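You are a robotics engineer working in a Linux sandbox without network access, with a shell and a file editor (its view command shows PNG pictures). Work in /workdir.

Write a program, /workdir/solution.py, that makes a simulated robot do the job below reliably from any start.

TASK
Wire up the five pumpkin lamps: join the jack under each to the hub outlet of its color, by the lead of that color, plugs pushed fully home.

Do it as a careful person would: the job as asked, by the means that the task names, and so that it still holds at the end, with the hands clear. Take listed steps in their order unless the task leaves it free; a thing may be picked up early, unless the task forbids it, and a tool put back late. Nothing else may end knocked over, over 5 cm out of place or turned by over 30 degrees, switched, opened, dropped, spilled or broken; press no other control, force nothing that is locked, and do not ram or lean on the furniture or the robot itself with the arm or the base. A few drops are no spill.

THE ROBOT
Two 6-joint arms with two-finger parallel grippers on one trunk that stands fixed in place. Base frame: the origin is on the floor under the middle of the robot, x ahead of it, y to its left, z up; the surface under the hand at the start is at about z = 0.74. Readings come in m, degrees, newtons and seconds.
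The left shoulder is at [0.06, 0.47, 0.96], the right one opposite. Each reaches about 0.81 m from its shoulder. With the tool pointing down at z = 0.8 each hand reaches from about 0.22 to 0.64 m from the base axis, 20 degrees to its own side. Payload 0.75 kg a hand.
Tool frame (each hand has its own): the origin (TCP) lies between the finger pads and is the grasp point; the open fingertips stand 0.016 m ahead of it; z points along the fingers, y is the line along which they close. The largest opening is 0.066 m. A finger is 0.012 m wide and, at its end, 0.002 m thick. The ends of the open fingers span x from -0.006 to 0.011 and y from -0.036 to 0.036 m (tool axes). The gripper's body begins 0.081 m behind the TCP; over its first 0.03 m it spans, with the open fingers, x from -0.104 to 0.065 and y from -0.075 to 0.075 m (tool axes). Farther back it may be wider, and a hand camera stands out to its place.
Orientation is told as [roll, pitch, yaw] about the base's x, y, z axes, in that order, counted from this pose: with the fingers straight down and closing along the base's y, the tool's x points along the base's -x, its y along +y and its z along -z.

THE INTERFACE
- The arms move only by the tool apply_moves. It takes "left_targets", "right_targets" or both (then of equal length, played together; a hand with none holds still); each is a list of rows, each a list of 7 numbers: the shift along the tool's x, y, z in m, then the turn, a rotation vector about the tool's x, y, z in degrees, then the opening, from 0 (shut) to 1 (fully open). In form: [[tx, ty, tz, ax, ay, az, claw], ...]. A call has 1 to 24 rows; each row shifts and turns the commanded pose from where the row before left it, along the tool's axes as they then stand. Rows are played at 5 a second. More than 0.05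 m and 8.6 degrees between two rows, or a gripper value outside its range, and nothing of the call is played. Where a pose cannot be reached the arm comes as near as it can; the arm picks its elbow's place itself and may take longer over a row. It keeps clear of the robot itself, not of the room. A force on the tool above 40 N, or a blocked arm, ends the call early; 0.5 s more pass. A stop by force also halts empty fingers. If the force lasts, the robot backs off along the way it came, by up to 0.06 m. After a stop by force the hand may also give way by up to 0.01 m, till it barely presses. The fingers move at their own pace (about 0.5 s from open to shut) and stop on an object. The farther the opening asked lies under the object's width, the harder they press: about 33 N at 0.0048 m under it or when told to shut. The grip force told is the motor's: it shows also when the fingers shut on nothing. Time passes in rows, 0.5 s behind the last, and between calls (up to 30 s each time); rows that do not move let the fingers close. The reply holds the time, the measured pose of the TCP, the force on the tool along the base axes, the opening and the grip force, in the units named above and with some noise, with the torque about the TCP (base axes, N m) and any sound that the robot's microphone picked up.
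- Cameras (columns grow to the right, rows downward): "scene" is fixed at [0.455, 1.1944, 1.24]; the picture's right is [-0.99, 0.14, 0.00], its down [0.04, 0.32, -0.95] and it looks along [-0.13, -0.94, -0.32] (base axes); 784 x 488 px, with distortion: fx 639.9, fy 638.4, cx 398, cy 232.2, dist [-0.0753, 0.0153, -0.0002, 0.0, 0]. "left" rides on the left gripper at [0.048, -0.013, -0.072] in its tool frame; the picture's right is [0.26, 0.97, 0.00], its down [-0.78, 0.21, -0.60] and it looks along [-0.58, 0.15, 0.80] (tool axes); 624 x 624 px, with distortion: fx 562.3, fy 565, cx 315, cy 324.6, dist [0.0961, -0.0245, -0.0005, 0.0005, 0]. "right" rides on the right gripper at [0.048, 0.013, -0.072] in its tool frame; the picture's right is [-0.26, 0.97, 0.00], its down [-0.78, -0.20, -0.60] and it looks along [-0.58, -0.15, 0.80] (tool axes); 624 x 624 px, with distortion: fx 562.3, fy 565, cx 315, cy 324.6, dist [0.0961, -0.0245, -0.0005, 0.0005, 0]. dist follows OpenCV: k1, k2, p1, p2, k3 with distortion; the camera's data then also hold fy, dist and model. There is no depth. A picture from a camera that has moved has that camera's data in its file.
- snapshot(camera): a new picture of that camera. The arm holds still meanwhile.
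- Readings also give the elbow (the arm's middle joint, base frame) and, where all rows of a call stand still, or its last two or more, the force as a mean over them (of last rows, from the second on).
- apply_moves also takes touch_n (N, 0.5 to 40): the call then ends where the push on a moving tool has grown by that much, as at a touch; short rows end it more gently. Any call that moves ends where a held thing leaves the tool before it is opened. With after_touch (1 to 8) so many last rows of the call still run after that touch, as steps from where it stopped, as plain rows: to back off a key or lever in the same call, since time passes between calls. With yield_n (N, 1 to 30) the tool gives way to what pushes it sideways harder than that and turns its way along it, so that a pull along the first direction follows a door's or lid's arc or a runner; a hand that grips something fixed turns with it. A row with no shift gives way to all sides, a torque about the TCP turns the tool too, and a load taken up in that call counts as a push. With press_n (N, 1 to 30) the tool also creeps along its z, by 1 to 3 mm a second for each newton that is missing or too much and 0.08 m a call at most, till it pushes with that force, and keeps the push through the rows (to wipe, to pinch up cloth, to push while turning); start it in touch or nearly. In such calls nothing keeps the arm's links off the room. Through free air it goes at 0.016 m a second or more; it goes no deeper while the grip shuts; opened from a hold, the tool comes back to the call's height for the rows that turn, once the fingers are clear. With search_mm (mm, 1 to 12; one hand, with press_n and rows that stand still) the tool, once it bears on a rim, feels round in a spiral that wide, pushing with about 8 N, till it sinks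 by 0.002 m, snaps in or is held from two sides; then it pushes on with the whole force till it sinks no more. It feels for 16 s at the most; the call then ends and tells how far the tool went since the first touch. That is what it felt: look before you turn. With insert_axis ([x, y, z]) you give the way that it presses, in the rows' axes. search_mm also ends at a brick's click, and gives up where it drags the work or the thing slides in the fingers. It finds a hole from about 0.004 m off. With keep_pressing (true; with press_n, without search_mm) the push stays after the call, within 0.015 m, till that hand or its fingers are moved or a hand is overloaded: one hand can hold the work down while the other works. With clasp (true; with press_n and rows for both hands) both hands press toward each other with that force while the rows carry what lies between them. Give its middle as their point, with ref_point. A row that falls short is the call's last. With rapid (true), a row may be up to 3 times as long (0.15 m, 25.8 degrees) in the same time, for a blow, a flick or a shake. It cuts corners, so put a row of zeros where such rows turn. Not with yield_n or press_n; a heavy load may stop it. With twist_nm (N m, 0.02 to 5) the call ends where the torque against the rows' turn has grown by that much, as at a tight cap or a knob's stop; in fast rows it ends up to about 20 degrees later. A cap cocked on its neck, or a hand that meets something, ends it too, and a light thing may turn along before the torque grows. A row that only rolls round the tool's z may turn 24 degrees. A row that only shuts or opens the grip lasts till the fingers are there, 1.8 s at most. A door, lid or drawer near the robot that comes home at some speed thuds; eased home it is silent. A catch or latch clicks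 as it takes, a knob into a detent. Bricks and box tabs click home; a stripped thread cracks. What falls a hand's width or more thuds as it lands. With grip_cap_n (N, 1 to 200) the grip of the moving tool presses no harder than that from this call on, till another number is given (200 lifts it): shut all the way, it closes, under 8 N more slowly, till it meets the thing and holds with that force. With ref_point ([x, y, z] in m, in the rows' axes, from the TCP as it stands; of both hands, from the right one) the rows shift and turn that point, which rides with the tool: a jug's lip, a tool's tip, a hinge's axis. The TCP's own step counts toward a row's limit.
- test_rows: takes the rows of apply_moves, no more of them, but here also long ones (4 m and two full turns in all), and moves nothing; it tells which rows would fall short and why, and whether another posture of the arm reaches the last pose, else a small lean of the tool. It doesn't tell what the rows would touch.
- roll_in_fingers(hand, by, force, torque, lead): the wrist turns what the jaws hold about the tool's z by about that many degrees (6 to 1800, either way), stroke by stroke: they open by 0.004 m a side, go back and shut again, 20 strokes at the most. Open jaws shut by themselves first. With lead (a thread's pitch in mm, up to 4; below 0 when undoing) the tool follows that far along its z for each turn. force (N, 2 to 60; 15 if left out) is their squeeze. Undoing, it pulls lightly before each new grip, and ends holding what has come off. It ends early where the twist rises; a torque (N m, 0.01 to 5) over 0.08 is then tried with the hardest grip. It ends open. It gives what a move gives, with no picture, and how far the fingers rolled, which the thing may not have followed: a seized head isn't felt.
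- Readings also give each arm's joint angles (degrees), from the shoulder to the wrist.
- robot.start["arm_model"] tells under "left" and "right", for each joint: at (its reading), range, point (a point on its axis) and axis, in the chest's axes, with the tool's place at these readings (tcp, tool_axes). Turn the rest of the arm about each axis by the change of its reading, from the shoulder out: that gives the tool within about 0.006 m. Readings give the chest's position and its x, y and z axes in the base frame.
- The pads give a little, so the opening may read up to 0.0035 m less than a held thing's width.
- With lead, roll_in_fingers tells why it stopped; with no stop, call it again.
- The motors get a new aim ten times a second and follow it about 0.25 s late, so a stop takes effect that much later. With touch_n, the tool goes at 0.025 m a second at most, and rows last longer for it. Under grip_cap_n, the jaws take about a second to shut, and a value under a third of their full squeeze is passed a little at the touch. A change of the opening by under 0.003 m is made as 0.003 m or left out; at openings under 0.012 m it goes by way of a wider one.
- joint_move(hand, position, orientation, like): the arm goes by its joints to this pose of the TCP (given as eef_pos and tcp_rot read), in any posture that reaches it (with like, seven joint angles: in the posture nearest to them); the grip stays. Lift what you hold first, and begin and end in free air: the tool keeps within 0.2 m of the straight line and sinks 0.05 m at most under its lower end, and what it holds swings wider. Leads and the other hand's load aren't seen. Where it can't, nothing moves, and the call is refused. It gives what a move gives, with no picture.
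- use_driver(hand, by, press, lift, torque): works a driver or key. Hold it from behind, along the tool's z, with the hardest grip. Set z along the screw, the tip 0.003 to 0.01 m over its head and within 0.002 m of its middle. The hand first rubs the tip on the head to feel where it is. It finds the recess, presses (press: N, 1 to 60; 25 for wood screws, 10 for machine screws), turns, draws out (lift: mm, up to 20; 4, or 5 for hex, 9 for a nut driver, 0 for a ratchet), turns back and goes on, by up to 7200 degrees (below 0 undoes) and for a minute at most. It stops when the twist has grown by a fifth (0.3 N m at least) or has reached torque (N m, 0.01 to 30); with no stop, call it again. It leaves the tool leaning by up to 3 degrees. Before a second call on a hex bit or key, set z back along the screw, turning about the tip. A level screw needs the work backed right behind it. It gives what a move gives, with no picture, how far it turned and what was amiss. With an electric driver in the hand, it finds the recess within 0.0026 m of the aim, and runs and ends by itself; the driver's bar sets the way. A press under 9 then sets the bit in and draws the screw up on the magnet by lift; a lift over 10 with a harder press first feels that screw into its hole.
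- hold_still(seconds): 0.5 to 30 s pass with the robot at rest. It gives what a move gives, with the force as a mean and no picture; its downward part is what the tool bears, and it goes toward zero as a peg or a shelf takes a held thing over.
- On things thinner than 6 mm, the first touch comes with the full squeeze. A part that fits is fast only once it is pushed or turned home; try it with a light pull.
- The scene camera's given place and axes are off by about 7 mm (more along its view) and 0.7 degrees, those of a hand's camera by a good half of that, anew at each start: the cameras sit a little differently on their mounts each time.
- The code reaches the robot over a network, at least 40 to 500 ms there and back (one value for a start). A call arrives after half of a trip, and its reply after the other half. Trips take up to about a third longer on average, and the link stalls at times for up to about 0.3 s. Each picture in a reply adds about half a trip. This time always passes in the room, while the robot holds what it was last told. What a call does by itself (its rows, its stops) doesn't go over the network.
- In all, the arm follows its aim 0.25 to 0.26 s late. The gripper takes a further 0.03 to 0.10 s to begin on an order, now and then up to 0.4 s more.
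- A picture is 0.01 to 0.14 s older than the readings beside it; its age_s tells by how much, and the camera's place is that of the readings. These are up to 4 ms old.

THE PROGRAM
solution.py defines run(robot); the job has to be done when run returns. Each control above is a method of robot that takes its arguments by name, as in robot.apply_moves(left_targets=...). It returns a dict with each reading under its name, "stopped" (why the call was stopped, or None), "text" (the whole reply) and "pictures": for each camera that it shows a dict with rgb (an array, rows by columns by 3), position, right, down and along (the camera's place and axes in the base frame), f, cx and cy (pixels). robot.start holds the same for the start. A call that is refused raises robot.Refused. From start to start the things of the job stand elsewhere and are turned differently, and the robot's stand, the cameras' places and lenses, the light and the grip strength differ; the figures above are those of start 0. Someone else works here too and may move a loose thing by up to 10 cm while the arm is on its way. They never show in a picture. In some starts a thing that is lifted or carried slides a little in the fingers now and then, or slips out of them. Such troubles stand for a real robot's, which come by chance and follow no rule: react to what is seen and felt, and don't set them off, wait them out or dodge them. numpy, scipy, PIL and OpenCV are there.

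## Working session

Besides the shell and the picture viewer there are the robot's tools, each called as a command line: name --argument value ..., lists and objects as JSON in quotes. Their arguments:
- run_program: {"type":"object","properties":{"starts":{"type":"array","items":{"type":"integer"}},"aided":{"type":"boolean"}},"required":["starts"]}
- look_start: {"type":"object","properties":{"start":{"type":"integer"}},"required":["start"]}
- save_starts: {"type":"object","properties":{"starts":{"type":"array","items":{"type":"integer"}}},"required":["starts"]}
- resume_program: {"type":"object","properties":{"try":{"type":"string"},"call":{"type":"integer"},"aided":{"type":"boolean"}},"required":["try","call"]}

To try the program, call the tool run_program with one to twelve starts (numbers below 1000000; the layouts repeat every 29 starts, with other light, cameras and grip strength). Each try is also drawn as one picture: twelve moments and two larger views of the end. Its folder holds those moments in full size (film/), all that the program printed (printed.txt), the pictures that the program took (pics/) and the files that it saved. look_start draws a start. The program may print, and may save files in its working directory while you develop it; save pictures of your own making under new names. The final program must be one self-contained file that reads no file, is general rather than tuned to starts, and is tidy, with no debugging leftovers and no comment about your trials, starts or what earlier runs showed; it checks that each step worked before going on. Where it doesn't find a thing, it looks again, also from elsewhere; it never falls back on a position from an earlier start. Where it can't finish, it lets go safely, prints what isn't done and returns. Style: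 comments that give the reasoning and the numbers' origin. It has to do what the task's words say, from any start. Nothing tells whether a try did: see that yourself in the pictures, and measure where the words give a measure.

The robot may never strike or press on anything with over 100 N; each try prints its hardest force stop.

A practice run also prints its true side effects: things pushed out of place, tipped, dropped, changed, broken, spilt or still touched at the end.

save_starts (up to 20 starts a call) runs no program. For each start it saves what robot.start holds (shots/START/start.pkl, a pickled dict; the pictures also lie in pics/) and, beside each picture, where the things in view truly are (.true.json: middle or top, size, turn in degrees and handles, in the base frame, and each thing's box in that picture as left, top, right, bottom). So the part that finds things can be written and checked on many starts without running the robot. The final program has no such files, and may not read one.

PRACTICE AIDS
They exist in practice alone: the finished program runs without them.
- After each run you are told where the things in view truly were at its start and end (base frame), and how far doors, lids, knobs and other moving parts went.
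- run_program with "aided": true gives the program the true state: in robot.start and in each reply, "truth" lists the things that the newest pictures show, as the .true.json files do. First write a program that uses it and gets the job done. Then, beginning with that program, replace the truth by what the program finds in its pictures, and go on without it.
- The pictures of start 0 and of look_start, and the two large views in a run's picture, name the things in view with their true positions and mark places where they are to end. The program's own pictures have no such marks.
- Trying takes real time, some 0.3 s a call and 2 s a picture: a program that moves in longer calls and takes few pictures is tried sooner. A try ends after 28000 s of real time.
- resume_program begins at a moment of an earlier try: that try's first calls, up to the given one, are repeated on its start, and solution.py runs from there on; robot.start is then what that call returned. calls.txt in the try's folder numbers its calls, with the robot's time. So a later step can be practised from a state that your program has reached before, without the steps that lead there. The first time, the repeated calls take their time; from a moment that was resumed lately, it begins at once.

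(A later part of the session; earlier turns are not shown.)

```bash
cd /workdir && cat src/35_room.py src/40_survey.py src/45_table.py
```

```text
# ---------------------------------------------------------------- room for the hand

def box(x, y, z):
    return np.array([x, y, z], float).T


def box_edges(bounds, step=0.008):
    """Points along the twelve edges of a box."""
    axes = [np.linspace(a, b, int((b - a) / step) + 2) for a, b in bounds.T]
    grid = np.stack(np.meshgrid(*axes), -1).reshape(-1, 3)
    return grid[((grid == bounds[0]) | (grid == bounds[1])).sum(1) >= 2]


def box_distance(points, boxes):
    """The least distance of any point from any box; below 0 inside."""
    out = np.maximum(boxes[:, :1] - points, points - boxes[:, 1:])
    return (np.linalg.norm(np.maximum(out, 0), axis=2) + np.minimum(out.max(2), 0)).min()


# The hand in its tool frame, from the specification and from its silhouettes in the other hand's camera:
# rail, bracket, camera, wrist; and a finger's z, least x, greatest x and outer y beyond half the opening.
HAND_BODY = np.vstack([box_edges(box((-0.036, 0.036), (-0.075, 0.075), (-0.100, -0.081))),
                       box_edges(box((-0.114, -0.036), (-0.026, 0.026), (-0.135, -0.100))),
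                       box_edges(box((0.036, 0.065), (-0.026, 0.026), (-0.092, -0.070))),
                       box_edges(box((-0.030, 0.030), (-0.030, 0.030), (-0.230, -0.135)), 0.02)])
FINGER = 1e-3 * np.array([[-81, -28, 28, 28], [-55, -27, 27, 26], [-10, -13, 14, 13.3], [16, -1.5, 8.3, 2]])
TIP_CORNERS = np.array([[-0.0015, 0, 0.016], [0.0083, 0, 0.016]])

# The robot's own bench and the arms' feet, in the base frame.
BENCH = np.array([box((-0.3, 0.18), (-0.63, 0.63), (0.78, 0.838)),
                  box((-0.1, 0.135), (0.395, 0.545), (0.83, 0.99)), box((-0.1, 0.135), (-0.545, -0.395), (0.83, 0.99))])
# In the fixture's frame: the hub, its switch, the riser, the row of pumpkins (flanks, crowns) and their stems.
FIXTURE = np.array([box((0, 0.06), (-0.122, 0.122), (-0.03, 0.03)), box((0.02, 0.046), (-0.115, -0.07), (0.03, 0.04)),
                    box((0.0594, 0.2), (-0.34, 0.34), (-0.03, 0.077)), box((0.066, 0.19), (-0.32, 0.32), (0.077, 0.145)),
                    box((0.085, 0.17), (-0.31, 0.31), (0.145, 0.175)), box((0.11, 0.14), (-0.28, 0.28), (0.175, 0.2))])
# The bright metal tabs by which hub and riser are screwed down.
TABS = np.array([box(x, sorted(side * np.array(y)), (-0.03, -0.027)) for side in (-1, 1)
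                 for x, y in (((0.018, 0.042), (0.122, 0.15)), ((0.115, 0.145), (0.34, 0.37)))])
TABLE_DEPTH = 0.27  # from the hub's face to the table's near edge
ABOVE_CORDS = 0.875  # cords arch from the jacks at z = 0.825; the fingertips hang 16 mm under the TCP, and sag


def finger_points(opening):
    z = np.linspace(FINGER[0, 0], FINGER[-1, 0], 13)
    low, high, outer = (np.interp(z, FINGER[:, 0], FINGER[:, k]) for k in (1, 2, 3))
    return np.vstack([np.c_[low + (high - low) * share, side * (opening / 2 + outer), z]
                      for share in (0, 0.5, 1) for side in (-1, 1)])


def seated_box(slot):
    """A plug that sits in a slot, in the fixture's frame."""
    return SLOTS[slot] + box((-TAIL_L, 0), (-BARREL_R, BARREL_R), (-BARREL_R, BARREL_R))


def strain(q):
    """How awkward a posture is: a nearly straight elbow or wrist makes the arm soft and its steps coarse."""
    return max(rad(65) - q[2], 0) ** 2 * 12 + max(rad(32) - q[4], 0) ** 2 * 12 + max(abs(q[5]) - rad(140), 0) ** 2 * 4


# ---------------------------------------------------------------- finding the fixture

FLUSH = 0.0015  # a plug that is home measures 0.5 mm off its ring, give or take 0.3


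def match_rings(camera, rings):
    """Which slots a picture's rings are, with nothing known but the table's height. A ring's size gives its
    distance; the two rows' unlike pitches make the match unique once both show. Gives (slots, fixture's origin)."""
    if len(rings) < 4:
        return None
    seen = np.array([m for _, m in rings])
    rays = np.c_[seen[:, :2], np.ones(len(seen))] @ camera[:3, :3].T
    points = camera[:3, 3] + rays * (RING_R * np.sqrt(np.abs(rays[:, 0])) / seen[:, 2])[:, None]
    anchor = points[np.linalg.norm(points - points.mean(0), axis=1).argmin()]
    matches = []
    for slot in SLOTS:
        slots = np.linalg.norm((points - anchor + slot)[:, None] - SLOTS, axis=2).argmin(1)
        a, b = SLOTS[slots] - SLOTS[slots].mean(0), points - points.mean(0)
        if len(set(slots)) < len(slots) or slots.min() > 4 or slots.max() < 5:
            continue
        R = nearest_rotation(b.T @ a + 1e-4 * np.eye(3))
        matches.append((np.sqrt(((b - a @ R.T) ** 2).sum(1).mean()), list(slots), anchor - slot))
    matches.sort(key=lambda m: m[0])
    if matches and matches[0][0] < 0.008 and abs(matches[0][2][2] - OUTLET_Z) < 0.06:
        return matches[0][1:]
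    return None


class Station:
    """The two arms, and the hub and riser as they have measured them."""

    def __init__(self, robot):
        self.arms = [Arm(robot, hand) for hand in HANDS]
        self.place = self.colours = None
        self.votes = np.zeros((len(SLOTS), len(COLOURS)))
        self.filled = set()
        self.active = None

    @property
    def fixture(self):
        return fixture_pose(self.place)

    def slot_pose(self, slot):
        return self.fixture @ pose(SLOTS[slot])

    def clearance(self, M, opening, held=None, fingers=True):
        """How near the hand at the pose M (with a plug held at `held`) comes to anything that stands fast."""
        body = apply(M, HAND_BODY)
        parts = [body] + [apply(M, finger_points(opening))] * fingers
        if held is not None:
            parts.append(apply(M @ held, np.outer(np.linspace(-TAIL_L, PIN_L, 5), EX)))
        points = np.vstack(parts)
        nearest = min(body[:, 2].min() - TABLE_Z - 0.01, box_distance(points, BENCH))
        if self.place is not None:
            boxes = np.array([*FIXTURE, *map(seated_box, self.filled)])
            nearest = min(nearest, box_distance(apply(inverse(self.fixture), points), boxes))
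        return nearest

    def route(self, arm, target, held=None):
        """Poses on a clear way to the target: up, across and down again, so that neither the fingers nor a plug get
        under a cord; higher and nearer the free middle if need be, or lower if nothing else is in reach.
        A free move ends up to a centimetre off its command, hence the 15 mm that are asked for."""
        opening, lane = max(arm.opening, arm.width), 0.33 if self.place is None else self.place[0] - 0.13
        enough = min(0.015, *(self.clearance(M, opening, held) - 0.002 for M in (arm.tool, target)))
        across = (target[:3, 3] - arm.tool[:3, 3]) * [1, 1, 0]
        ends = (shifted(arm.tool, unit(across) * min(np.linalg.norm(across), 0.02)), target)  # eases a taut cord
        detours = [(ABOVE_CORDS, 0), (ABOVE_CORDS, 0.5), (0.89, 1), (0.94, 0.5), (1.02, 1), (0.84, 0), (0.84, 0.5), (0, 0)]
        best = (min(enough, 0.003) - 0.004, None)
        for height, inward in detours[-1:] * bool(np.linalg.norm(across) < 0.03) + detours:
            detour = [shifted(M, [(lane - M[0, 3]) * inward, 0, max(height - M[2, 3], 0)]) for M in ends if inward or M[2, 3] < height]
            poses = [M for M in detour if arm.reach(M, rad(3)) is not None] + [target]
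            path = [arm.q]
            for M in poses:
                path += arm.between(path[-1], arm.cal.joints(M), 0.015)
            if np.abs(np.diff(path, axis=0)).max() > rad(30):  # the wrist would flip
                continue
            nearest = min(self.clearance(arm.cal.tool(q), opening, held) for q in path[1:])
            if nearest >= enough:
                say("    route", height, inward, len(poses))  #dbg
                return poses
            if nearest > best[0]:
                best = (nearest, poses)
        if best[1] is None:
            raise NoWay(f"no clear way for the {arm.hand} arm")
        say("    route best", best[0] * 1e3, [M[:3, 3] * 1e3 for M in best[1]])  #dbg
        return best[1]

    def travel(self, arm, target, held=None):
        """One arm works at a time; the other waits on its own side."""
        if self.active not in (None, arm):
            self.park(self.active)
        if arm.reach(target, rad(6)) is None:
            raise Setback(f"out of the {arm.hand} arm's reach")
        self.active = arm
        arm.go(*self.route(arm, target, held), step=0.035 if held is None else 0.02)

    def park(self, arm):
        self.travel(arm, pose([0.30, 0.36 * arm.side, 0.98], hand_axes(0, 0)))
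        self.active = None

    def note_rings(self, arm, pic):
        """Add a picture's rings to the calibration."""
        rings, camera = find_rings(pic), arm.cal.camera(pic.q)
        if len(arm.cal.ring_views) < 3:
            match = match_rings(camera, rings)
            if match is None:
                return
            slots = match[0]
            if self.place is None:
                self.place = np.r_[match[1][:2], 0]
        else:
            c = apply(inverse(camera) @ self.fixture, SLOTS[:, None] + RING)
            expected = middle_and_size(c[..., :2] / c[..., 2:])
            miss = [np.linalg.norm((expected - m) * [1, 1, 6], axis=1) / m[2] for _, m in rings]
            rings, slots = [r for r, m in zip(rings, miss) if m.min() < 1], [m.argmin() for m in miss if m.min() < 1]
        if rings:
            for slot, (colour, _) in zip(slots, rings):
                self.votes[slot, COLOURS.index(colour)] += 1
            arm.cal.ring_views.append((pic.q, slots, np.array([m for _, m in rings])))
            widths = [100, 30, 10, 3] if len(arm.cal.ring_views) < 5 else [10, 2]
            self.place = adjust([a.cal for a in self.arms], self.place, widths)

    def viewpoint(self, arm, point, distance, yaw, tilt, lean=0):
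        """The tool's pose at which its camera looks at the point. Angles in degrees, mirrored for the right arm."""
        R = hand_axes(*rad([yaw * arm.side, tilt, lean * arm.side]))
        mount = arm.cal.mount()
        return pose(point - R @ (mount[:3, 3] + mount[:3, 2] * distance), R)

    def look_at(self, arm, M):
        """A picture from this pose of the tool, or None if there is no way there."""
        if arm.reach(M) is None or self.clearance(M, FULL_OPENING) < 0.02:
            return None
        arm.opening = FULL_OPENING
        try:
            self.travel(arm, M)
        except NoWay:
            return None
        return arm.look()

    def look_from(self, arm, point, distance, yaw, tilt, lean=0):
        """A picture from there, or from the nearest such view that the arm can take; None if there is none."""
        views = (self.look_at(arm, self.viewpoint(arm, point, distance * nearer, yaw + turned, tilt, lean))
                 for turned, nearer in ((0, 1), (-8, 1), (8, 1), (-16, 0.9), (16, 0.9), (-28, 0.8)))
        return next(filter(None, views), None)

    def side_views(self, slot):
        """Up to three pictures of a slot from unlike sides, as (arm, picture, camera). At 55 degrees to the plug's
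        axis a gap at the panel shows nearly in full, and the ring is still a clear ellipse."""
        jack, views, used = self.slot_pose(slot), [], []
        point = apply(jack, -BARREL_L / 2 * EX)
        for arm in self.arms:
            for way in lattice([0.17, 0.22], np.arange(-60, 46, 15), [-5, 5, 15, 25]):
                M = self.viewpoint(arm, point, *way)
                q, sight = arm.reach(M), (M @ arm.cal.mount())[:3, 2]
                slant = angle_between(sight, jack[:3, 0])
                if q is not None and rad(40) < slant < rad(70):
                    views.append((abs(slant - rad(55)) + strain(q) / 10 + way[0] + 0.1 * (arm is not self.active), arm, M, sight))
        for _, arm, M, sight in sorted(views, key=lambda view: view[0]):
            if len(used) < 3 and all(angle_between(sight, other) > rad(20) for other in used):
                seen = self.look_at(arm, M)
                if seen is not None:
                    used.append(sight)
                    yield (arm, *seen)

    def gap(self, slot):
        """How far the slot's plug stands off the panel, measured against its ring: inf if the ring is bare, None if
        cords hide it in all views. A plug that seems to stand off is measured from a second side too."""
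        jack, gaps = self.slot_pose(slot), []
        for arm, pic, camera in self.side_views(slot):
            fingers = finger_mask(pic, arm.cal.mount(), arm.width)
            hidden = fingers | plug_mask(pic, camera, jack[:3, 3], jack[:3, 0], 0.002)
            shift, agreeing = fit_rings(pic, camera, self.fixture, hidden, [slot])
            gap, score = fit_seated(pic, camera, jack @ pose(shift), fingers)
            say("  inspect", slot, "gap %.1f score %.2f" % (gap * 1e3, score), agreeing, shift * 1e3, np.degrees(fit_seated.axis[1:]), hole_shows(pic, camera, jack @ pose(shift)))  #dbg
            if agreeing > 15 and score > 0.72:
                gaps.append(gap)
                if gap < FLUSH or len(gaps) == 2:
                    break
            elif agreeing > 15 and hole_shows(pic, camera, jack @ pose(shift)):
                return np.inf
        return np.mean(gaps) if gaps else None

    def calibrate(self, arm):
        """The fingers tell how the camera sits; the rings, seen from many sides, tell the arm's errors."""
        for opening, y in ((0.05, 0.25), (0.025, 0.25), (0.04, 0.15), (0.03, 0.35), (0.045, 0.42), (0.025, 0.1)):
            if len(arm.cal.finger_views) < 2:
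                arm.opening = opening
                self.travel(arm, pose([0.28, y * arm.side, 0.87], hand_axes(0, rad(-10))))
                arm.grip(opening)
                pic = arm.look()[0]
                edges = find_finger_edges(pic, arm.cal.mount(), arm.width)
                if edges is not None:
                    arm.cal.finger_views.append((pic, arm.width, *edges))
        # (place along the fixture, distance, yaw, tilt, lean): three wide views, then nearer ones at odd angles.
        wide = [(0, 0.36, -20, 15, 0), (0.04, 0.33, 0, 20, -12), (-0.05, 0.38, -40, 20, 0), (0.15, 0.38, -10, 15, 0),
                (-0.15, 0.4, -45, 20, 0), (0.25, 0.36, 0, 15, 0), (0, 0.3, -30, 25, 0)]
        near = [(0.1, 0.3, -45, 10, 10), (0.02, 0.24, -60, 30, 0), (0.15, 0.27, 30, 25, 0), (0.1, 0.28, 55, 5, -15),
                (0.03, 0.24, -5, 38, -20), (0.16, 0.24, 10, 0, 12), (0.08, 0.22, -20, 35, 15), (0.2, 0.2, 0, 30, 0)]
        for views, wanted in ((wide, 3), (near, 11)):
            for y, *view in views:
                if len(arm.cal.ring_views) < wanted:
                    # Until the fixture is found, the middle of the arms' common reach is searched.
                    middle = np.r_[[0.48, 0] if self.place is None else self.place[:2], OUTLET_Z]
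                    seen = self.look_from(arm, middle + [0.025, y * arm.side, 0.02], *view)
                    if seen is not None:
                        self.note_rings(arm, seen[0])
            if len(arm.cal.ring_views) < 3:
                raise Setback("the hub and the jacks were not found")
        say("calibrated", arm.hand, len(arm.cal.finger_views), [len(v[1]) for v in arm.cal.ring_views], self.place, np.degrees(arm.cal.x[:6]), arm.cal.x[6:12] * 1e3, "rms", np.sqrt((arm.cal.errors(arm.cal.x, self.fixture) ** 2).mean()))  #dbg

    def read_colours(self):
        """Each row has each colour once: take the order that most sightings agree with."""
        if ((self.votes.sum(1) == 0).reshape(2, 5).sum(1) > 1).any():
            raise Setback("the colours of the outlets and jacks were not all seen")
        self.colours = [COLOURS[k] for row in (self.votes[:5], self.votes[5:])
                        for k in linear_sum_assignment(-row / (row.sum(1, keepdims=True) + 1))[1]]


# ---------------------------------------------------------------- what lies on the table

CELL = 0.002
MAP_X, MAP_Y = np.arange(0.1, 0.7, CELL), np.arange(-0.66, 0.66, CELL)
# Views as (arm, distance to its own side, slanted). From 0.38 m straight above, each covers 0.4 m of the table's
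# length. The slanted ones, from the robot's side, see under the plugs that stand out from the hub.
VIEWS = [(k, y, False) for k in range(2) for y in (0.09, 0.29, 0.49)]
SLANTED_VIEWS = [(k, y, True) for k in range(2) for y in (0.03, 0.2, 0.4)]


def blocked_mask(pic, camera, boxes):
    """1 where any of the boxes (given in the frame that `camera` is in) shows."""
    mask = np.zeros(pic.rgb.shape[:2], np.uint8)
    for bounds in boxes:
        c = apply(inverse(camera), box_edges(bounds, 0.01))
        c = c[(c[:, 2] > 0.01) & (np.abs(c[:, :2]).max(1) < 3 * c[:, 2])]
        if len(c) > 2:
            cv2.fillPoly(mask, [cv2.convexHull(np.int32(pic.project(c, np.eye(4))))], 1)
    return mask


def same_place(a, b, within=0.015):
    return a.colour == b.colour and np.linalg.norm(a.middle - b.middle) < within


class Table:
    """The loose plugs and a map of the cords, as last seen. `fresh` holds the views taken, and `recent` the plugs
    seen, since a lead was last moved."""

    def __init__(self, station):
        self.station = station
        self.plugs, self.recent, self.doubted = [], [], []
        self.paint = {colour: np.zeros((len(MAP_X), len(MAP_Y)), bool) for colour in COLOURS}
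        self.fresh = set()

    def disturbed(self):
        self.fresh, self.recent = set(), []

    def forget(self, plug):
        self.plugs = [p for p in self.plugs if p is not plug and not same_place(p, plug)]

    def doubt(self, plug):
        """Nothing was there from close by: it has been moved. What is doubted twice in one place is no plug."""
        self.doubted.append(plug)
        self.forget(plug)
        self.disturbed()

    def on_table(self, points, margin=0.0):
        x, y = np.moveaxis(apply(inverse(self.station.fixture), points), -1, 0)[:2]
        back = np.where(np.abs(y) < 0.122, 0, np.where(np.abs(y) < 0.34, 0.0594, 0.2))
        return (x > margin - TABLE_DEPTH) & (x < back - margin) & (np.abs(np.asarray(points)[..., 1]) < 0.64 - margin)

    def note(self, arm, pic, camera, slanted=False):
        """Take in a picture: what it shows of the table replaces what was known there before the last move."""
        station = self.station
        boxes = [*FIXTURE, *(seated_box(slot) + [[-0.002], [0.002]] for slot in station.filled)]
        hidden = (blocked_mask(pic, inverse(station.fixture) @ camera, boxes) | blocked_mask(pic, camera, BENCH)
                  | finger_mask(pic, arm.cal.mount(), arm.width))
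        masks = {colour: mask * (1 - hidden) for colour, mask in paint_masks(pic, arm.table).items()}
        masks["white"] *= 1 - blocked_mask(pic, inverse(station.fixture) @ camera, TABS)

        def in_view(points):
            pixels, depth = pic.project(points, camera), (points - camera[:3, 3]) @ camera[:3, 2]
            u, v = np.moveaxis(np.clip(pixels + 0.5, 0, np.array(hidden.shape[::-1]) - 1).astype(int), -1, 0)
            return pic.inside(pixels, 6) & (hidden[v, u] == 0) & (depth > 0.03) & (depth < 0.5), u, v

        if not slanted:
            cells = np.stack(np.meshgrid(MAP_X, MAP_Y, [TABLE_Z + 2 * CORD_R], indexing="ij"), -1)[:, :, 0]
            shown, u, v = in_view(cells)
            shown &= self.on_table(cells, 0.004)
            for colour in COLOURS:
                self.paint[colour][shown] = masks[colour][v[shown], u[shown]] > 0.5
        self.plugs = [p for p in self.plugs
                      if p in self.recent or not in_view(np.array([p.face, p.middle, p.tail]))[0].all()]
        found = find_plugs(pic, camera, masks, lambda spot: self.on_table(spot) and np.linalg.norm(spot - camera[:3, 3]) < 0.55, hidden)
        for plug in found:
            if (sum(same_place(plug, p, 0.006) for p in self.doubted) < 2
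                    and not any(same_place(plug, p) and p.score > plug.score for p in self.recent)):
                self.update(plug, plug)
        say("view", found)  #dbg
        return found  #dbg

    def update(self, old, new):
        self.forget(old)
        self.plugs.append(new)
        self.recent.append(new)

    def look(self, view):
        station, arm, slanted = self.station, self.station.arms[view[0]], view[2]
        point = np.array([station.place[0] - 0.11, view[1] * arm.side, TABLE_Z])
        self.fresh.add(view)
        seen = station.look_from(arm, point, *((0.32, 0, -5) if slanted else (0.38, 90, -30)))
        if seen is not None:
            self.note(arm, *seen, slanted)

    def view_of(self, point):
        return min(VIEWS, key=lambda view: abs(view[1] * self.station.arms[view[0]].side - point[1]))

    def painted(self, colours, points):
        """Whether any of these colours lies at each of the points."""
        i = np.clip((points[..., 0] - MAP_X[0]) / CELL + 0.5, 0, len(MAP_X) - 1).astype(int)
        j = np.clip((points[..., 1] - MAP_Y[0]) / CELL + 0.5, 0, len(MAP_Y) - 1).astype(int)
        return np.any([self.paint[colour][i, j] for colour in colours], 0)

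    def clutter(self, plug, reach, own=False):
        """Length of cord (m) that lies on the plug or within `reach` beside it; its own cord counts if asked for."""
        along, beside = np.meshgrid(np.arange(-BARREL_L, PIN_L, CELL), np.arange(-reach, reach + 1e-4, CELL))
        points = plug.face + along[..., None] * plug.axis + beside[..., None] * direction(plug.yaw + np.pi / 2)
        cells = self.painted([c for c in COLOURS if c != plug.colour], points)
        if own:
            cells |= self.painted([plug.colour], points) & (np.abs(beside) > BARREL_R + 0.005)
        return cells.sum() * CELL ** 2 / (2 * CORD_R)

    def follow_cord(self, colour, start):
        """The painted points of a cord, and how far along it each lies from `start` (nan if they don't hang together).
        Gaps of up to 4 cm, where it passes under something, are bridged, but count fivefold in finding the way."""
        i, j = np.nonzero(self.paint[colour])
        points = np.c_[MAP_X[i], MAP_Y[j]]
        for plug in self.plugs:
            points = points[np.linalg.norm(points - plug.face[:2], axis=1) > BARREL_L] if plug.colour == colour else points
        if len(points) < 20:
            raise Setback(f"the {colour} cord is not to be seen")
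        tree = cKDTree(points)
        steps = tree.sparse_distance_matrix(tree, 0.04, output_type="coo_matrix").tocsr()
        steps.data += 4 * np.maximum(steps.data - 1.5 * CELL, 0)
        pieces, away = connected_components(steps)[1], np.linalg.norm(points - start[:2], axis=1)
        first = np.argmin(away + (np.bincount(pieces)[pieces] < 20))  # 20 cells are 2 cm of cord; less is a speck
        cost, before = dijkstra(steps, indices=first, return_predecessors=True)
        lengths = np.where(np.isfinite(cost), away[first], np.nan)
        for k in np.argsort(cost):
            if before[k] >= 0:
                lengths[k] = lengths[before[k]] + np.linalg.norm(points[k] - points[before[k]])
        return np.c_[points, np.full(len(points), TABLE_Z + CORD_R)], lengths
```

```bash
cd /workdir && cat src/50_hand.py; sed -n 1,260p src/60_work.py
```

```text
# ---------------------------------------------------------------- grips

# With the wrist tilted back by 35 degrees the hand clears the pumpkins, and its camera sees plug and ring together.
WORK_TILT = rad(35)
PIN_TIP = np.array([PIN_L, 0, 0])
RELEASE_OPENING = 0.024
GRIP_BEHIND = 0.0115  # from the barrel's face to the middle of the fingers' ends


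def nominal_hold(tilt=WORK_TILT, flipped=False, lean=0.0):
    """The frame in the tool's that a plug is meant to have. The fingertips reach 5 mm past its axis, 1 mm short of
    the table (less if the hand leans), and stay 7 mm behind its face, so that they clear the panel at the end."""
    up, ahead = rot_y(tilt) @ -EZ, rot_y(tilt) @ -EX
    depth = min(0.005, (0.0055 - 0.008 * abs(np.sin(lean))) / np.cos(lean))
    middle = TIP_CORNERS.mean(0)
    axis = -ahead if flipped else ahead
    return held_pose(middle + up * (((TIP_CORNERS - middle) @ up).min() + depth) + axis * GRIP_BEHIND, axis)


def bite(held):
    """How far the fingertips reach past a held plug's axis."""
    return -apply(inverse(held), TIP_CORNERS)[:, 2].min()


def hand_on(plug, held, lean=0.0, opening=2 * BARREL_R):
    """The tool's pose that has the plug at `held`, raised as far as keeps the fingertips 0.5 mm off the table."""
    frame = pose(plug.face, rot_z(plug.yaw) @ rot_y(-plug.pitch) @ rot_x(lean))
    M = frame @ inverse(held)
    lowest = apply(M, TIP_CORNERS)[:, 2].min() - (opening / 2 + FINGER[-1, 3]) * abs(M[2, 1])
    return shifted(M, frame[:3, 2] * max(TABLE_Z + 0.0005 - lowest, 0) / max(frame[2, 2], 0.3))


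class Grasp:
    """One way for one arm to take a plug: `lean` is the hand's roll about the plug's axis."""

    def __init__(self, arm, tilt=WORK_TILT, flipped=False, lean=0.0):
        self.arm, self.lean, self.kind = arm, lean, (arm.hand, tilt, flipped)
        self.hold = nominal_hold(tilt, flipped, lean)
        self.opening = 0.030 if abs(lean) < rad(5) else 0.024
        self.for_plugging = tilt == WORK_TILT and not flipped and abs(lean) < rad(16)
        self.oddness = (lean / rad(18)) ** 2 + flipped + abs(tilt - WORK_TILT)

    def tool(self, plug, back=0.0, opening=2 * BARREL_R):
        """The tool's pose, so far back along its fingers. A plug that seems to hover is gripped up to 2 mm deeper:
        too deep a grip still holds, too shallow a one doesn't."""
        lower = Plug(plug.colour, plug.face - EZ * np.clip(plug.clear, 0, 0.002), plug.axis)
        return hand_on(lower, self.hold, self.lean, opening) @ pose(-back * EZ)

    def cost(self, plug, station, least_room=0.004, slack=0.0):
        """None if the arm can't do it."""
        poses = [self.tool(plug, back) for back in (0, 0.03, 0.065)]
        joints = [self.arm.reach(M, slack) for M in poses[::2]]
        if joints[0] is None or joints[1] is None:
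            return None
        room = min(station.clearance(M, self.opening) for M in poses)
        if room < least_room:
            return None
        return self.oddness + strain(joints[0]) / 2 + max(0.012 - room, 0) * 150


def all_grasps(arm):
    return [Grasp(arm, tilt, flipped, lean) for tilt in (WORK_TILT, rad(15), 0, rad(-20)) for flipped in (False, True)
            for lean in rad([0, 8, -8, 15, -15, 22, -22, 28, -28])]


def plugging_pose(jack, held, depth, lean=0.0, above=0.0):
    """The tool's pose that puts the held plug's tip so deep into the jack."""
    return jack @ pose([depth - PIN_L, 0, above], rot_x(lean)) @ inverse(held)


LOOK_DEPTH = -0.028  # from here the barrel shows clear of its ring in the picture
WAY_IN = ((-0.06, 0.035), (LOOK_DEPTH, 0.004), (PIN_L + 0.002, 0.0))  # (depth, height above the jack)


def plugging_lean(station, arm, slot, held, slack=0.0):
    """(cost, lean) of the easiest way for this arm to fill the slot, or None. A plug is round, so the hand may
    lean toward its own shoulder to reach farther."""
    jack, ways = station.slot_pose(slot), []
    for lean in rad(np.arange(-30, 31, 7.5)):
        poses = [plugging_pose(jack, held, depth, lean, above) for depth, above in WAY_IN]
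        joints = [arm.reach(M, slack) for M in poses]
        if all(q is not None for q in joints) and station.clearance(poses[-1], 0, fingers=False) > 0.008:
            ways.append((strain(joints[-1]) + (lean / rad(40)) ** 2, lean))
    return min(ways, default=None)


# ---------------------------------------------------------------- pushing a plug home

# A joint that is run through this much has left its dead band and ends at the same side of it each time.
RUN_UP = rad([1, 2.2, 1.5, 2, 1.2, 1.5])
STIFFNESS = np.array([160, 220, 200, 30, 50, 30])  # N m/rad: the motors' torque against their lag


def line_up(arm, jack, held, lean):
    """Bring the pin's tip within a millimetre of the jack's axis, 7 mm before it. Friction forbids small
    corrections, so each one is made with a fresh run-up. Tells how far off the tip still is."""
    def tip(q):
        return apply(inverse(jack) @ arm.cal.tool(q) @ held, PIN_TIP)

    goal = arm.cal.joints(plugging_pose(jack, held, -0.007, lean))
    for length in (0.015, 0.02, 0.025, 0.03):
        way = goal - arm.cal.joints(plugging_pose(jack, held, -0.007 - length, lean))
        run = np.sign(way) * np.maximum(np.abs(way), RUN_UP)
        if tip(goal - run)[0] < -0.017:
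            break
    aim = goal + arm.aim - arm.q - arm.lead + np.sign(run) * DEAD_BAND
    for tries in range(7):
        arm.play([aim - run] * 3 + [aim - run * share for share in np.linspace(7 / 8, 0, 8)])
        off = np.linalg.norm(tip(arm.q)[1:])
        say("   line", tip(arm.q) * 1e3)  #dbg
        if off < 0.001 + 0.0002 * tries:
            break
        aim = aim + (goal - arm.q) * (1 if tries == 0 else 0.6)
    return off


def push_home(arm, jack, held, deepest):
    """Feed the plug along the jack's axis until it snaps. A soft arm that is simply told to go deeper sags, and the
    plug buckles in the pinch; so the tip is steered back to the axis after each step, and what it falls short is
    turned into force along that axis alone. Beyond `deepest` the fingers would only slide on the barrel.
    Tells whether it snapped; the arm is left without load."""
    step, tip, rest, friction = 0.0012, apply(held, PIN_TIP), arm.aim - arm.q, arm.force
    to_jack = np.kron(np.eye(2), jack[:3, :3].T)
    last, centre, snapped = None, None, False
    for _ in range(45):
        p, J = apply(inverse(jack) @ arm.tool, tip), to_jack @ arm.jacobian(tip)
        push = (friction - arm.force) @ jack[:3, 0]
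        say("   push", p * 1e3, "%.1f" % push, arm.force, arm.width)  #dbg
        # A pin enters its hole under 10 N and meets the catch 5 mm deep; one that bears more sooner is on the rim.
        if push > np.interp(p[0], [0.0005, 0.003], [13, 24]) + 20 * (p[0] > 0.003) or np.linalg.norm(arm.force) > 36:
            break
        if centre is None and p[0] > 0.0015:
            centre = p[1:]  # from here on the hole itself tells where its axis is
        off = p[1:] - (0 if centre is None else centre)
        if p[0] > deepest or np.linalg.norm(off) > (0.004 if centre is None else 0.0028) or arm.width < 0.008:
            break
        if (arm.force - friction)[2] < -3.5:
            off[1] = max(off[1], 0)  # the arm already strains upward; more would make it jump when friction lets go
        short = np.clip(step - (p[0] - last), -0.001, 0.002) if last is not None and p[0] > -0.004 else 0
        force = short * (1200 if centre is None else 2000)  # N for each m that it fell short
        last = p[0]
        try:
            arm.play([arm.aim + np.linalg.solve(J, np.r_[step - 0.7 * short, -0.8 * off, 0, 0, 0]) + J[0] * force / STIFFNESS])
        except Setback:
            return "snap" in arm.text
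        if "snap" in arm.text:
            snapped = True
            break
    say("   end", apply(inverse(jack) @ arm.tool, tip) * 1e3, snapped, arm.force)  #dbg
    arm.play([arm.aim, (arm.aim + arm.q + rest) / 2, arm.q + rest])
    return snapped or "snap" in arm.text


# ---------------------------------------------------------------- the job

MAX_SETBACKS = 9  # for one slot; laying a plug down or towing it counts half


class Wiring:
    """Plug after plug: find it, take it, and plug it in, or lay it down where a better grip can be had."""

    def __init__(self, robot):
        self.station = Station(robot)
        self.table = Table(self.station)
        self.holding = None  # (arm, colour, frame in the tool's) while a plug is in a hand
        self.unsure = set()  # slots to be looked at before the work goes on
        self.setbacks = np.zeros(len(SLOTS))
        self.failures = []  # (slot, plug, grasp) of each attempt that didn't work

    def name(self, slot):
        return f"{self.station.colours[slot]} {'outlet' if slot < 5 else 'jack'}"

    def open_slots(self):
        return [slot for slot in range(len(SLOTS)) if slot not in self.station.filled]

    def worth_trying(self, slots):
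        return sorted(slot for slot in slots if self.setbacks[slot] < MAX_SETBACKS)

    def anchor(self, colour):
        """Where this lead's cord leaves its other plug, if that is plugged in."""
        seated = [slot for slot in self.station.filled if self.station.colours[slot] == colour]
        return apply(self.station.slot_pose(seated[0]), -TAIL_L * EX) if seated else None

    def loose(self, colour):
        wanted = sum(self.station.colours[slot] == colour for slot in self.open_slots())
        return sorted((p for p in self.table.plugs if p.colour == colour), key=lambda p: -p.score)[:wanted]

    # ------------------------------------------------------------ choosing

    def order(self, slot):
        """One lead after the other, outlet first: each then lies on top of the earlier ones, and none is hooked round
        another. Leads that lie near go first, since a long carry sweeps the table. A lead waits for the outlet right
        below its jack, in front of which its cord will hang."""
        station, colour = self.station, self.station.colours[slot]
        outlet, jack = ends = [end for end in range(len(SLOTS)) if station.colours[end] == colour]
        begun = not station.filled.isdisjoint(ends)
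        waits = any(other < 5 and other != outlet and abs(SLOTS[other, 1] - SLOTS[jack, 1]) < 0.02 for other in self.open_slots())
        middle = apply(station.fixture, SLOTS[ends].mean(0))
        carry = min((np.linalg.norm(p.face - middle) + 3 * self.table.clutter(p, 0.012) for p in self.loose(colour)), default=0)
        return carry + waits - 2 * begun + 0.2 * (slot == jack) + 0.25 * max(self.setbacks[slot] - 1, 0) ** 2

    def urgency(self, plug):
        """Carrying one plug, the stiff cord pushes the other about. So one that lies near the hub or the riser goes
        first, and still more one that could fall off the table."""
        ends = apply(inverse(self.station.fixture), [plug.face, plug.tail])
        return 70 * max(0.07 - box_distance(ends, FIXTURE), 0) + 130 * max(0.065 - TABLE_DEPTH - ends[:, 0].min(), 0)

    def best_grasp(self, slot, plugs):
        """(plug, grasp, whether it goes straight to the slot), or None. Laying a plug down again costs as much as
        the most awkward plugging. What has failed before is tried another way."""
        station, ways = self.station, []
        for arm in station.arms:
            plugging = plugging_lean(station, arm, slot, nominal_hold())
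            misses = sum(s == slot and g.arm is arm and g.for_plugging for s, _, g in self.failures)
            for plug in plugs:
                failed = [g for _, p, g in self.failures if same_place(p, plug)]
                trouble = (5 * np.linalg.norm(plug.face - station.slot_pose(slot)[:3, 3])
                           + 40 * self.table.clutter(plug, 0.016, True) - self.urgency(plug))
                for grasp in all_grasps(arm) if len(failed) < 3 else ():
                    cost = grasp.cost(plug, station)
                    if cost is not None:
                        direct = grasp.for_plugging and plugging is not None
                        cost += trouble + (plugging[0] + 0.5 * misses if direct else 4) + 2 * sum(g.kind == grasp.kind for g in failed)
                        ways.append((cost, plug, grasp, direct))
        return min(ways, key=lambda way: way[0])[1:] if ways else None

    def choose(self):
        """The next slot and how to go about it, from pictures taken since the last lead was moved."""
        table, arms = self.table, self.station.arms
        while True:
            slot = min(self.worth_trying(self.open_slots()), key=self.order)
            plugs = self.loose(self.station.colours[slot])
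            way = self.best_grasp(slot, plugs)
            if way is None:
                # All of the table is looked over: for the plug if it is missing, else for its cord.
                views = sorted(VIEWS + SLANTED_VIEWS * (not plugs), key=lambda v: (v[2], arms[v[0]] is not self.station.active, v))
            else:
                views = [table.view_of(way[0].middle)] + [view for view in VIEWS if view[1] < 0.1 and not way[2]]
            views = [view for view in views if view not in table.fresh]
            if not views:
                return slot, way
            table.look(views[0])

    # ------------------------------------------------------------ taking and laying down

    def see_again(self, arm, plug):
        """Measure a plug from close by. Gives None if it isn't there: someone may have moved it meanwhile."""
        pic, camera = arm.look()
        now = fit_loose(pic, camera, plug, finger_mask(pic, arm.cal.mount(), arm.width))
        say("  seen", now, "was", plug, shown_colour(pic, camera, now, arm.table))  #dbg
        return now if now.score > 0.6 and shown_colour(pic, camera, now, arm.table) in (None, plug.colour) else None

    def approach(self, plug, grasp):
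        """Bring the open fingers over the plug, and look until two measures agree. Gives the plug as measured."""
        arm = grasp.arm
        arm.opening = grasp.opening
        self.station.travel(arm, grasp.tool(plug, 0.065))
        for _ in range(3):
            arm.go(grasp.tool(plug, 0.028), step=0.015)
            before, plug = plug, self.see_again(arm, plug)
            if plug is None:
                self.table.doubt(before)
                raise Setback(f"the {before.colour} plug is not where it was seen")
            self.table.update(before, plug)
            turned = angle_between(plug.axis, before.axis)
            if turned > rad(60) or grasp.cost(plug, self.station, 0.002, rad(3)) is None:
                raise Setback(f"the {plug.colour} plug needs another grip")
            if turned < rad(10) and np.linalg.norm(plug.middle - before.middle) < 0.007:
                break
        return plug

    def descend(self, arm, target):
        """Down to the table in short steps; friction leaves the hand high after a long one."""
        self.table.disturbed()
        rest = arm.aim - arm.q
        for above in (0.008, 0.002, 0, 0, 0, 0):
            error = arm.tool[:3, 3] - target[:3, 3]
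            if not above and error[2] < 0.0007 and np.linalg.norm(error[:2]) < 0.002:
                break
            if error[2] > above + 0.002 or not above:
                arm.go(shifted(target, EZ * above), step=0.005)
            if arm.force[2] > 11:  # more than friction explains: the fingertips bear on something
                say("  bears", arm.force)  #dbg
                arm.play([arm.q + rest])
                break
        say("  down", (arm.tool[:3, 3] - target[:3, 3]) * 1e3, arm.force)  #dbg

    def take(self, plug, grasp):
        station, arm = self.station, grasp.arm
        plug = self.approach(plug, grasp)
        self.descend(arm, grasp.tool(plug, 0, grasp.opening))
        if abs(grasp.lean) > rad(10):
            arm.grip(0.017)
            self.descend(arm, grasp.tool(plug, 0, 0.017))
        arm.grip(0)
        say("  width", arm.width)  #dbg
        # A barrel alone reads 11 mm, as the pads give a little.
        if not 0.009 < arm.width < 0.017:
            raise Setback(f"the fingers missed the {plug.colour} plug")
        self.holding = (arm, plug.colour, grasp.hold)
        self.table.forget(plug)
        if box_distance(apply(inverse(station.fixture), [plug.face + PIN_L * plug.axis]), FIXTURE) < 0.003:
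            arm.go(shifted(arm.tool, -0.014 * direction(plug.yaw)), step=0.005)  # its pin may be in a hole
        # A cord that may be taut is eased by lifting toward its other end.
        anchor, lifted = self.anchor(plug.colour), arm.tool @ pose(-0.065 * EZ)
        if anchor is not None and np.linalg.norm(anchor - plug.tail) > 0.6 * CORD_L:
            eased = shifted(lifted, 0.02 * unit((anchor - plug.face) * [1, 1, 0]))
            if arm.reach(eased) is not None and station.clearance(eased, arm.width) > 0.008:
                lifted = eased
        arm.go(lifted, step=0.015)
        self.check_hold()

    def check_hold(self):
        arm, colour, _ = self.holding
        if arm.width < 0.003:
            self.holding = None
            raise Setback(f"the {colour} plug slipped out of the fingers")

    def measure_hold(self):
        """A picture of the plug in the fingers. Gives it and the camera's pose, or None if the plug sits amiss."""
        arm, colour, held = self.holding
        pic, camera = arm.look()
        self.check_hold()
        now, score = fit_held(pic, arm.cal.mount(), arm.width, held)
        say("  held", (inverse(nominal_hold()) @ now)[:3, 3] * 1e3, np.degrees(turn_of((inverse(nominal_hold()) @ now)[:3, :3])), "bite %.1f score %.2f w %.4f" % (bite(now) * 1e3, score, arm.width))  #dbg
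        if score < 0.6:
            return None
        self.holding = (arm, colour, now)
        return (pic, camera) if self.fit_to_plug_in() else None

    def fit_to_plug_in(self):
        """Whether the plug sits so that a hard push will neither turn it nor bring the fingers to the panel."""
        arm, _, held = self.holding
        behind = -apply(inverse(held), TIP_CORNERS)[:, 0].max()
        return (0.009 < arm.width < 0.0125 and angle_between(held[:3, 0], nominal_hold()[:3, 0]) < rad(12)
                and 0.0025 < behind < 0.015 and bite(held) > 0.002)

    def laying_pose(self, spot, above=0.0):
        """The tool's pose with the held plug just over the spot: level, unless that would bring the wrist too low."""
        held = self.holding[2]
        tilt = np.arcsin(held[2, 0])
        pitch = np.clip(tilt, -WORK_TILT, WORK_TILT) - tilt
        axis = direction(spot.yaw, pitch)
        face = np.r_[spot.middle[:2], resting_height(pitch) + 0.001] + axis * BARREL_L / 2
        return shifted(hand_on(Plug(spot.colour, face, axis), held), EZ * above)

    def laying_spot(self, slot):
        """A bare place within the cord's length, if possible one from which an arm can take the plug straight to
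        its slot, even if the springy cord turns it by 40 degrees when it is let go."""
        station, (arm, colour, held) = self.station, self.holding
        takers = [(Grasp(a), plugging_lean(station, a, slot, nominal_hold())) for a in station.arms]
        takers = [(grasp, plugging[0]) for grasp, plugging in takers if plugging is not None]
        anchor, here = self.anchor(colour), arm.tool @ held
        source = anchor if anchor is not None else here[:3, 3] - 0.2 * here[:3, 0]

        def taking_cost(plug):
            ways = [(grasp.arm.reach(grasp.tool(plug)), cost) for grasp, cost in takers]
            return min((strain(q) + cost for q, cost in ways if q is not None), default=np.inf)

        spots = []
        for x, y in lattice(station.place[0] - np.arange(0.08, 0.21, 0.02), np.arange(-0.36, 0.361, 0.02)):
            turned = [Plug(colour, np.array([x, y, LYING_Z]), direction(yaw)) for yaw in rad(np.arange(-160, 161, 20))]
            taking = np.array([taking_cost(spot) for spot in turned])
            for k, spot in enumerate(turned[2:-2], 2):
                q = arm.reach(self.laying_pose(spot))
                if (q is None or not self.table.on_table(spot.tail, 0.05)
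                        or (anchor is not None and np.linalg.norm(spot.tail - anchor) > 0.7 * CORD_L)):
                    continue
                # A plug that points away from its cord's other end has no loop of it close by.
                cost = (min(taking[k], 10) / 2 + np.minimum(taking[k - 2:k + 3], 3).mean() + strain(q) / 2 + 0.2 * abs(q[5] - arm.q[5])
                        + 2 * np.linalg.norm(spot.face - station.slot_pose(slot)[:3, 3]) - 0.4 * spot.axis @ unit(spot.face - source)
                        + 80 * self.table.clutter(spot, 0.018) + 20 * self.table.clutter(spot, 0.04)
                        + 3 * sum(same_place(p, spot, 0.03) for _, p, _ in self.failures))
                spots.append((cost, spot))
        possible = []
        for cost, spot in sorted(spots, key=lambda s: s[0]):
            poses = [self.laying_pose(spot, above) for above in (0, 0.05)]
            if all(arm.reach(M) is not None and station.clearance(M, 0.03) > 0.012 for M in poses):
                possible.append(spot)
                if any(grasp.cost(spot, station) is not None for grasp, _ in takers):
                    say("  spot", spot, cost)  #dbg
                    return spot
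                if len(possible) > 200:
                    break
        if not possible:
            raise Setback(f"no room to lay the {colour} plug down")
        return possible[0]

    def lay_down(self, slot):
        station, (arm, _, held) = self.station, self.holding
        spot = self.laying_spot(slot)
        down, up = self.laying_pose(spot), self.laying_pose(spot, 0.05)
        station.travel(arm, up, held)
        self.check_hold()
        arm.go(shifted(down, EZ * 0.015), step=0.015)
        self.descend(arm, down)
        arm.grip(RELEASE_OPENING)
        self.holding = None
        arm.go(up, step=0.02)
        self.table.plugs.append(spot)

    # ------------------------------------------------------------ drawing a plug out by its cord

    def drags(self, end, point, length, anchor, free):
        """Ways to draw a cord's end into the open lane before the hub, as (cost, waypoints of the pinch). The end
        trails the pinch by `length` of cord, and `free` of it lie between the pinch and the plugged end."""
        front, height = self.station.place[0], TABLE_Z + np.clip(length / 4, 0.014, 0.06)
        goals = lattice(front - np.arange(0.06, TABLE_DEPTH - 0.02, 0.02), np.arange(-0.5, 0.501, 0.02), height)
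        drawn = np.linalg.norm(goals - end, axis=1) - length
        lands = end + unit(goals - end) * drawn[:, None]
        cost = (40 * np.maximum(np.abs(lands[:, 0] - front + 0.13) - 0.03, 0) + 10 * np.maximum(np.abs(lands[:, 1]) - 0.3, 0)
```

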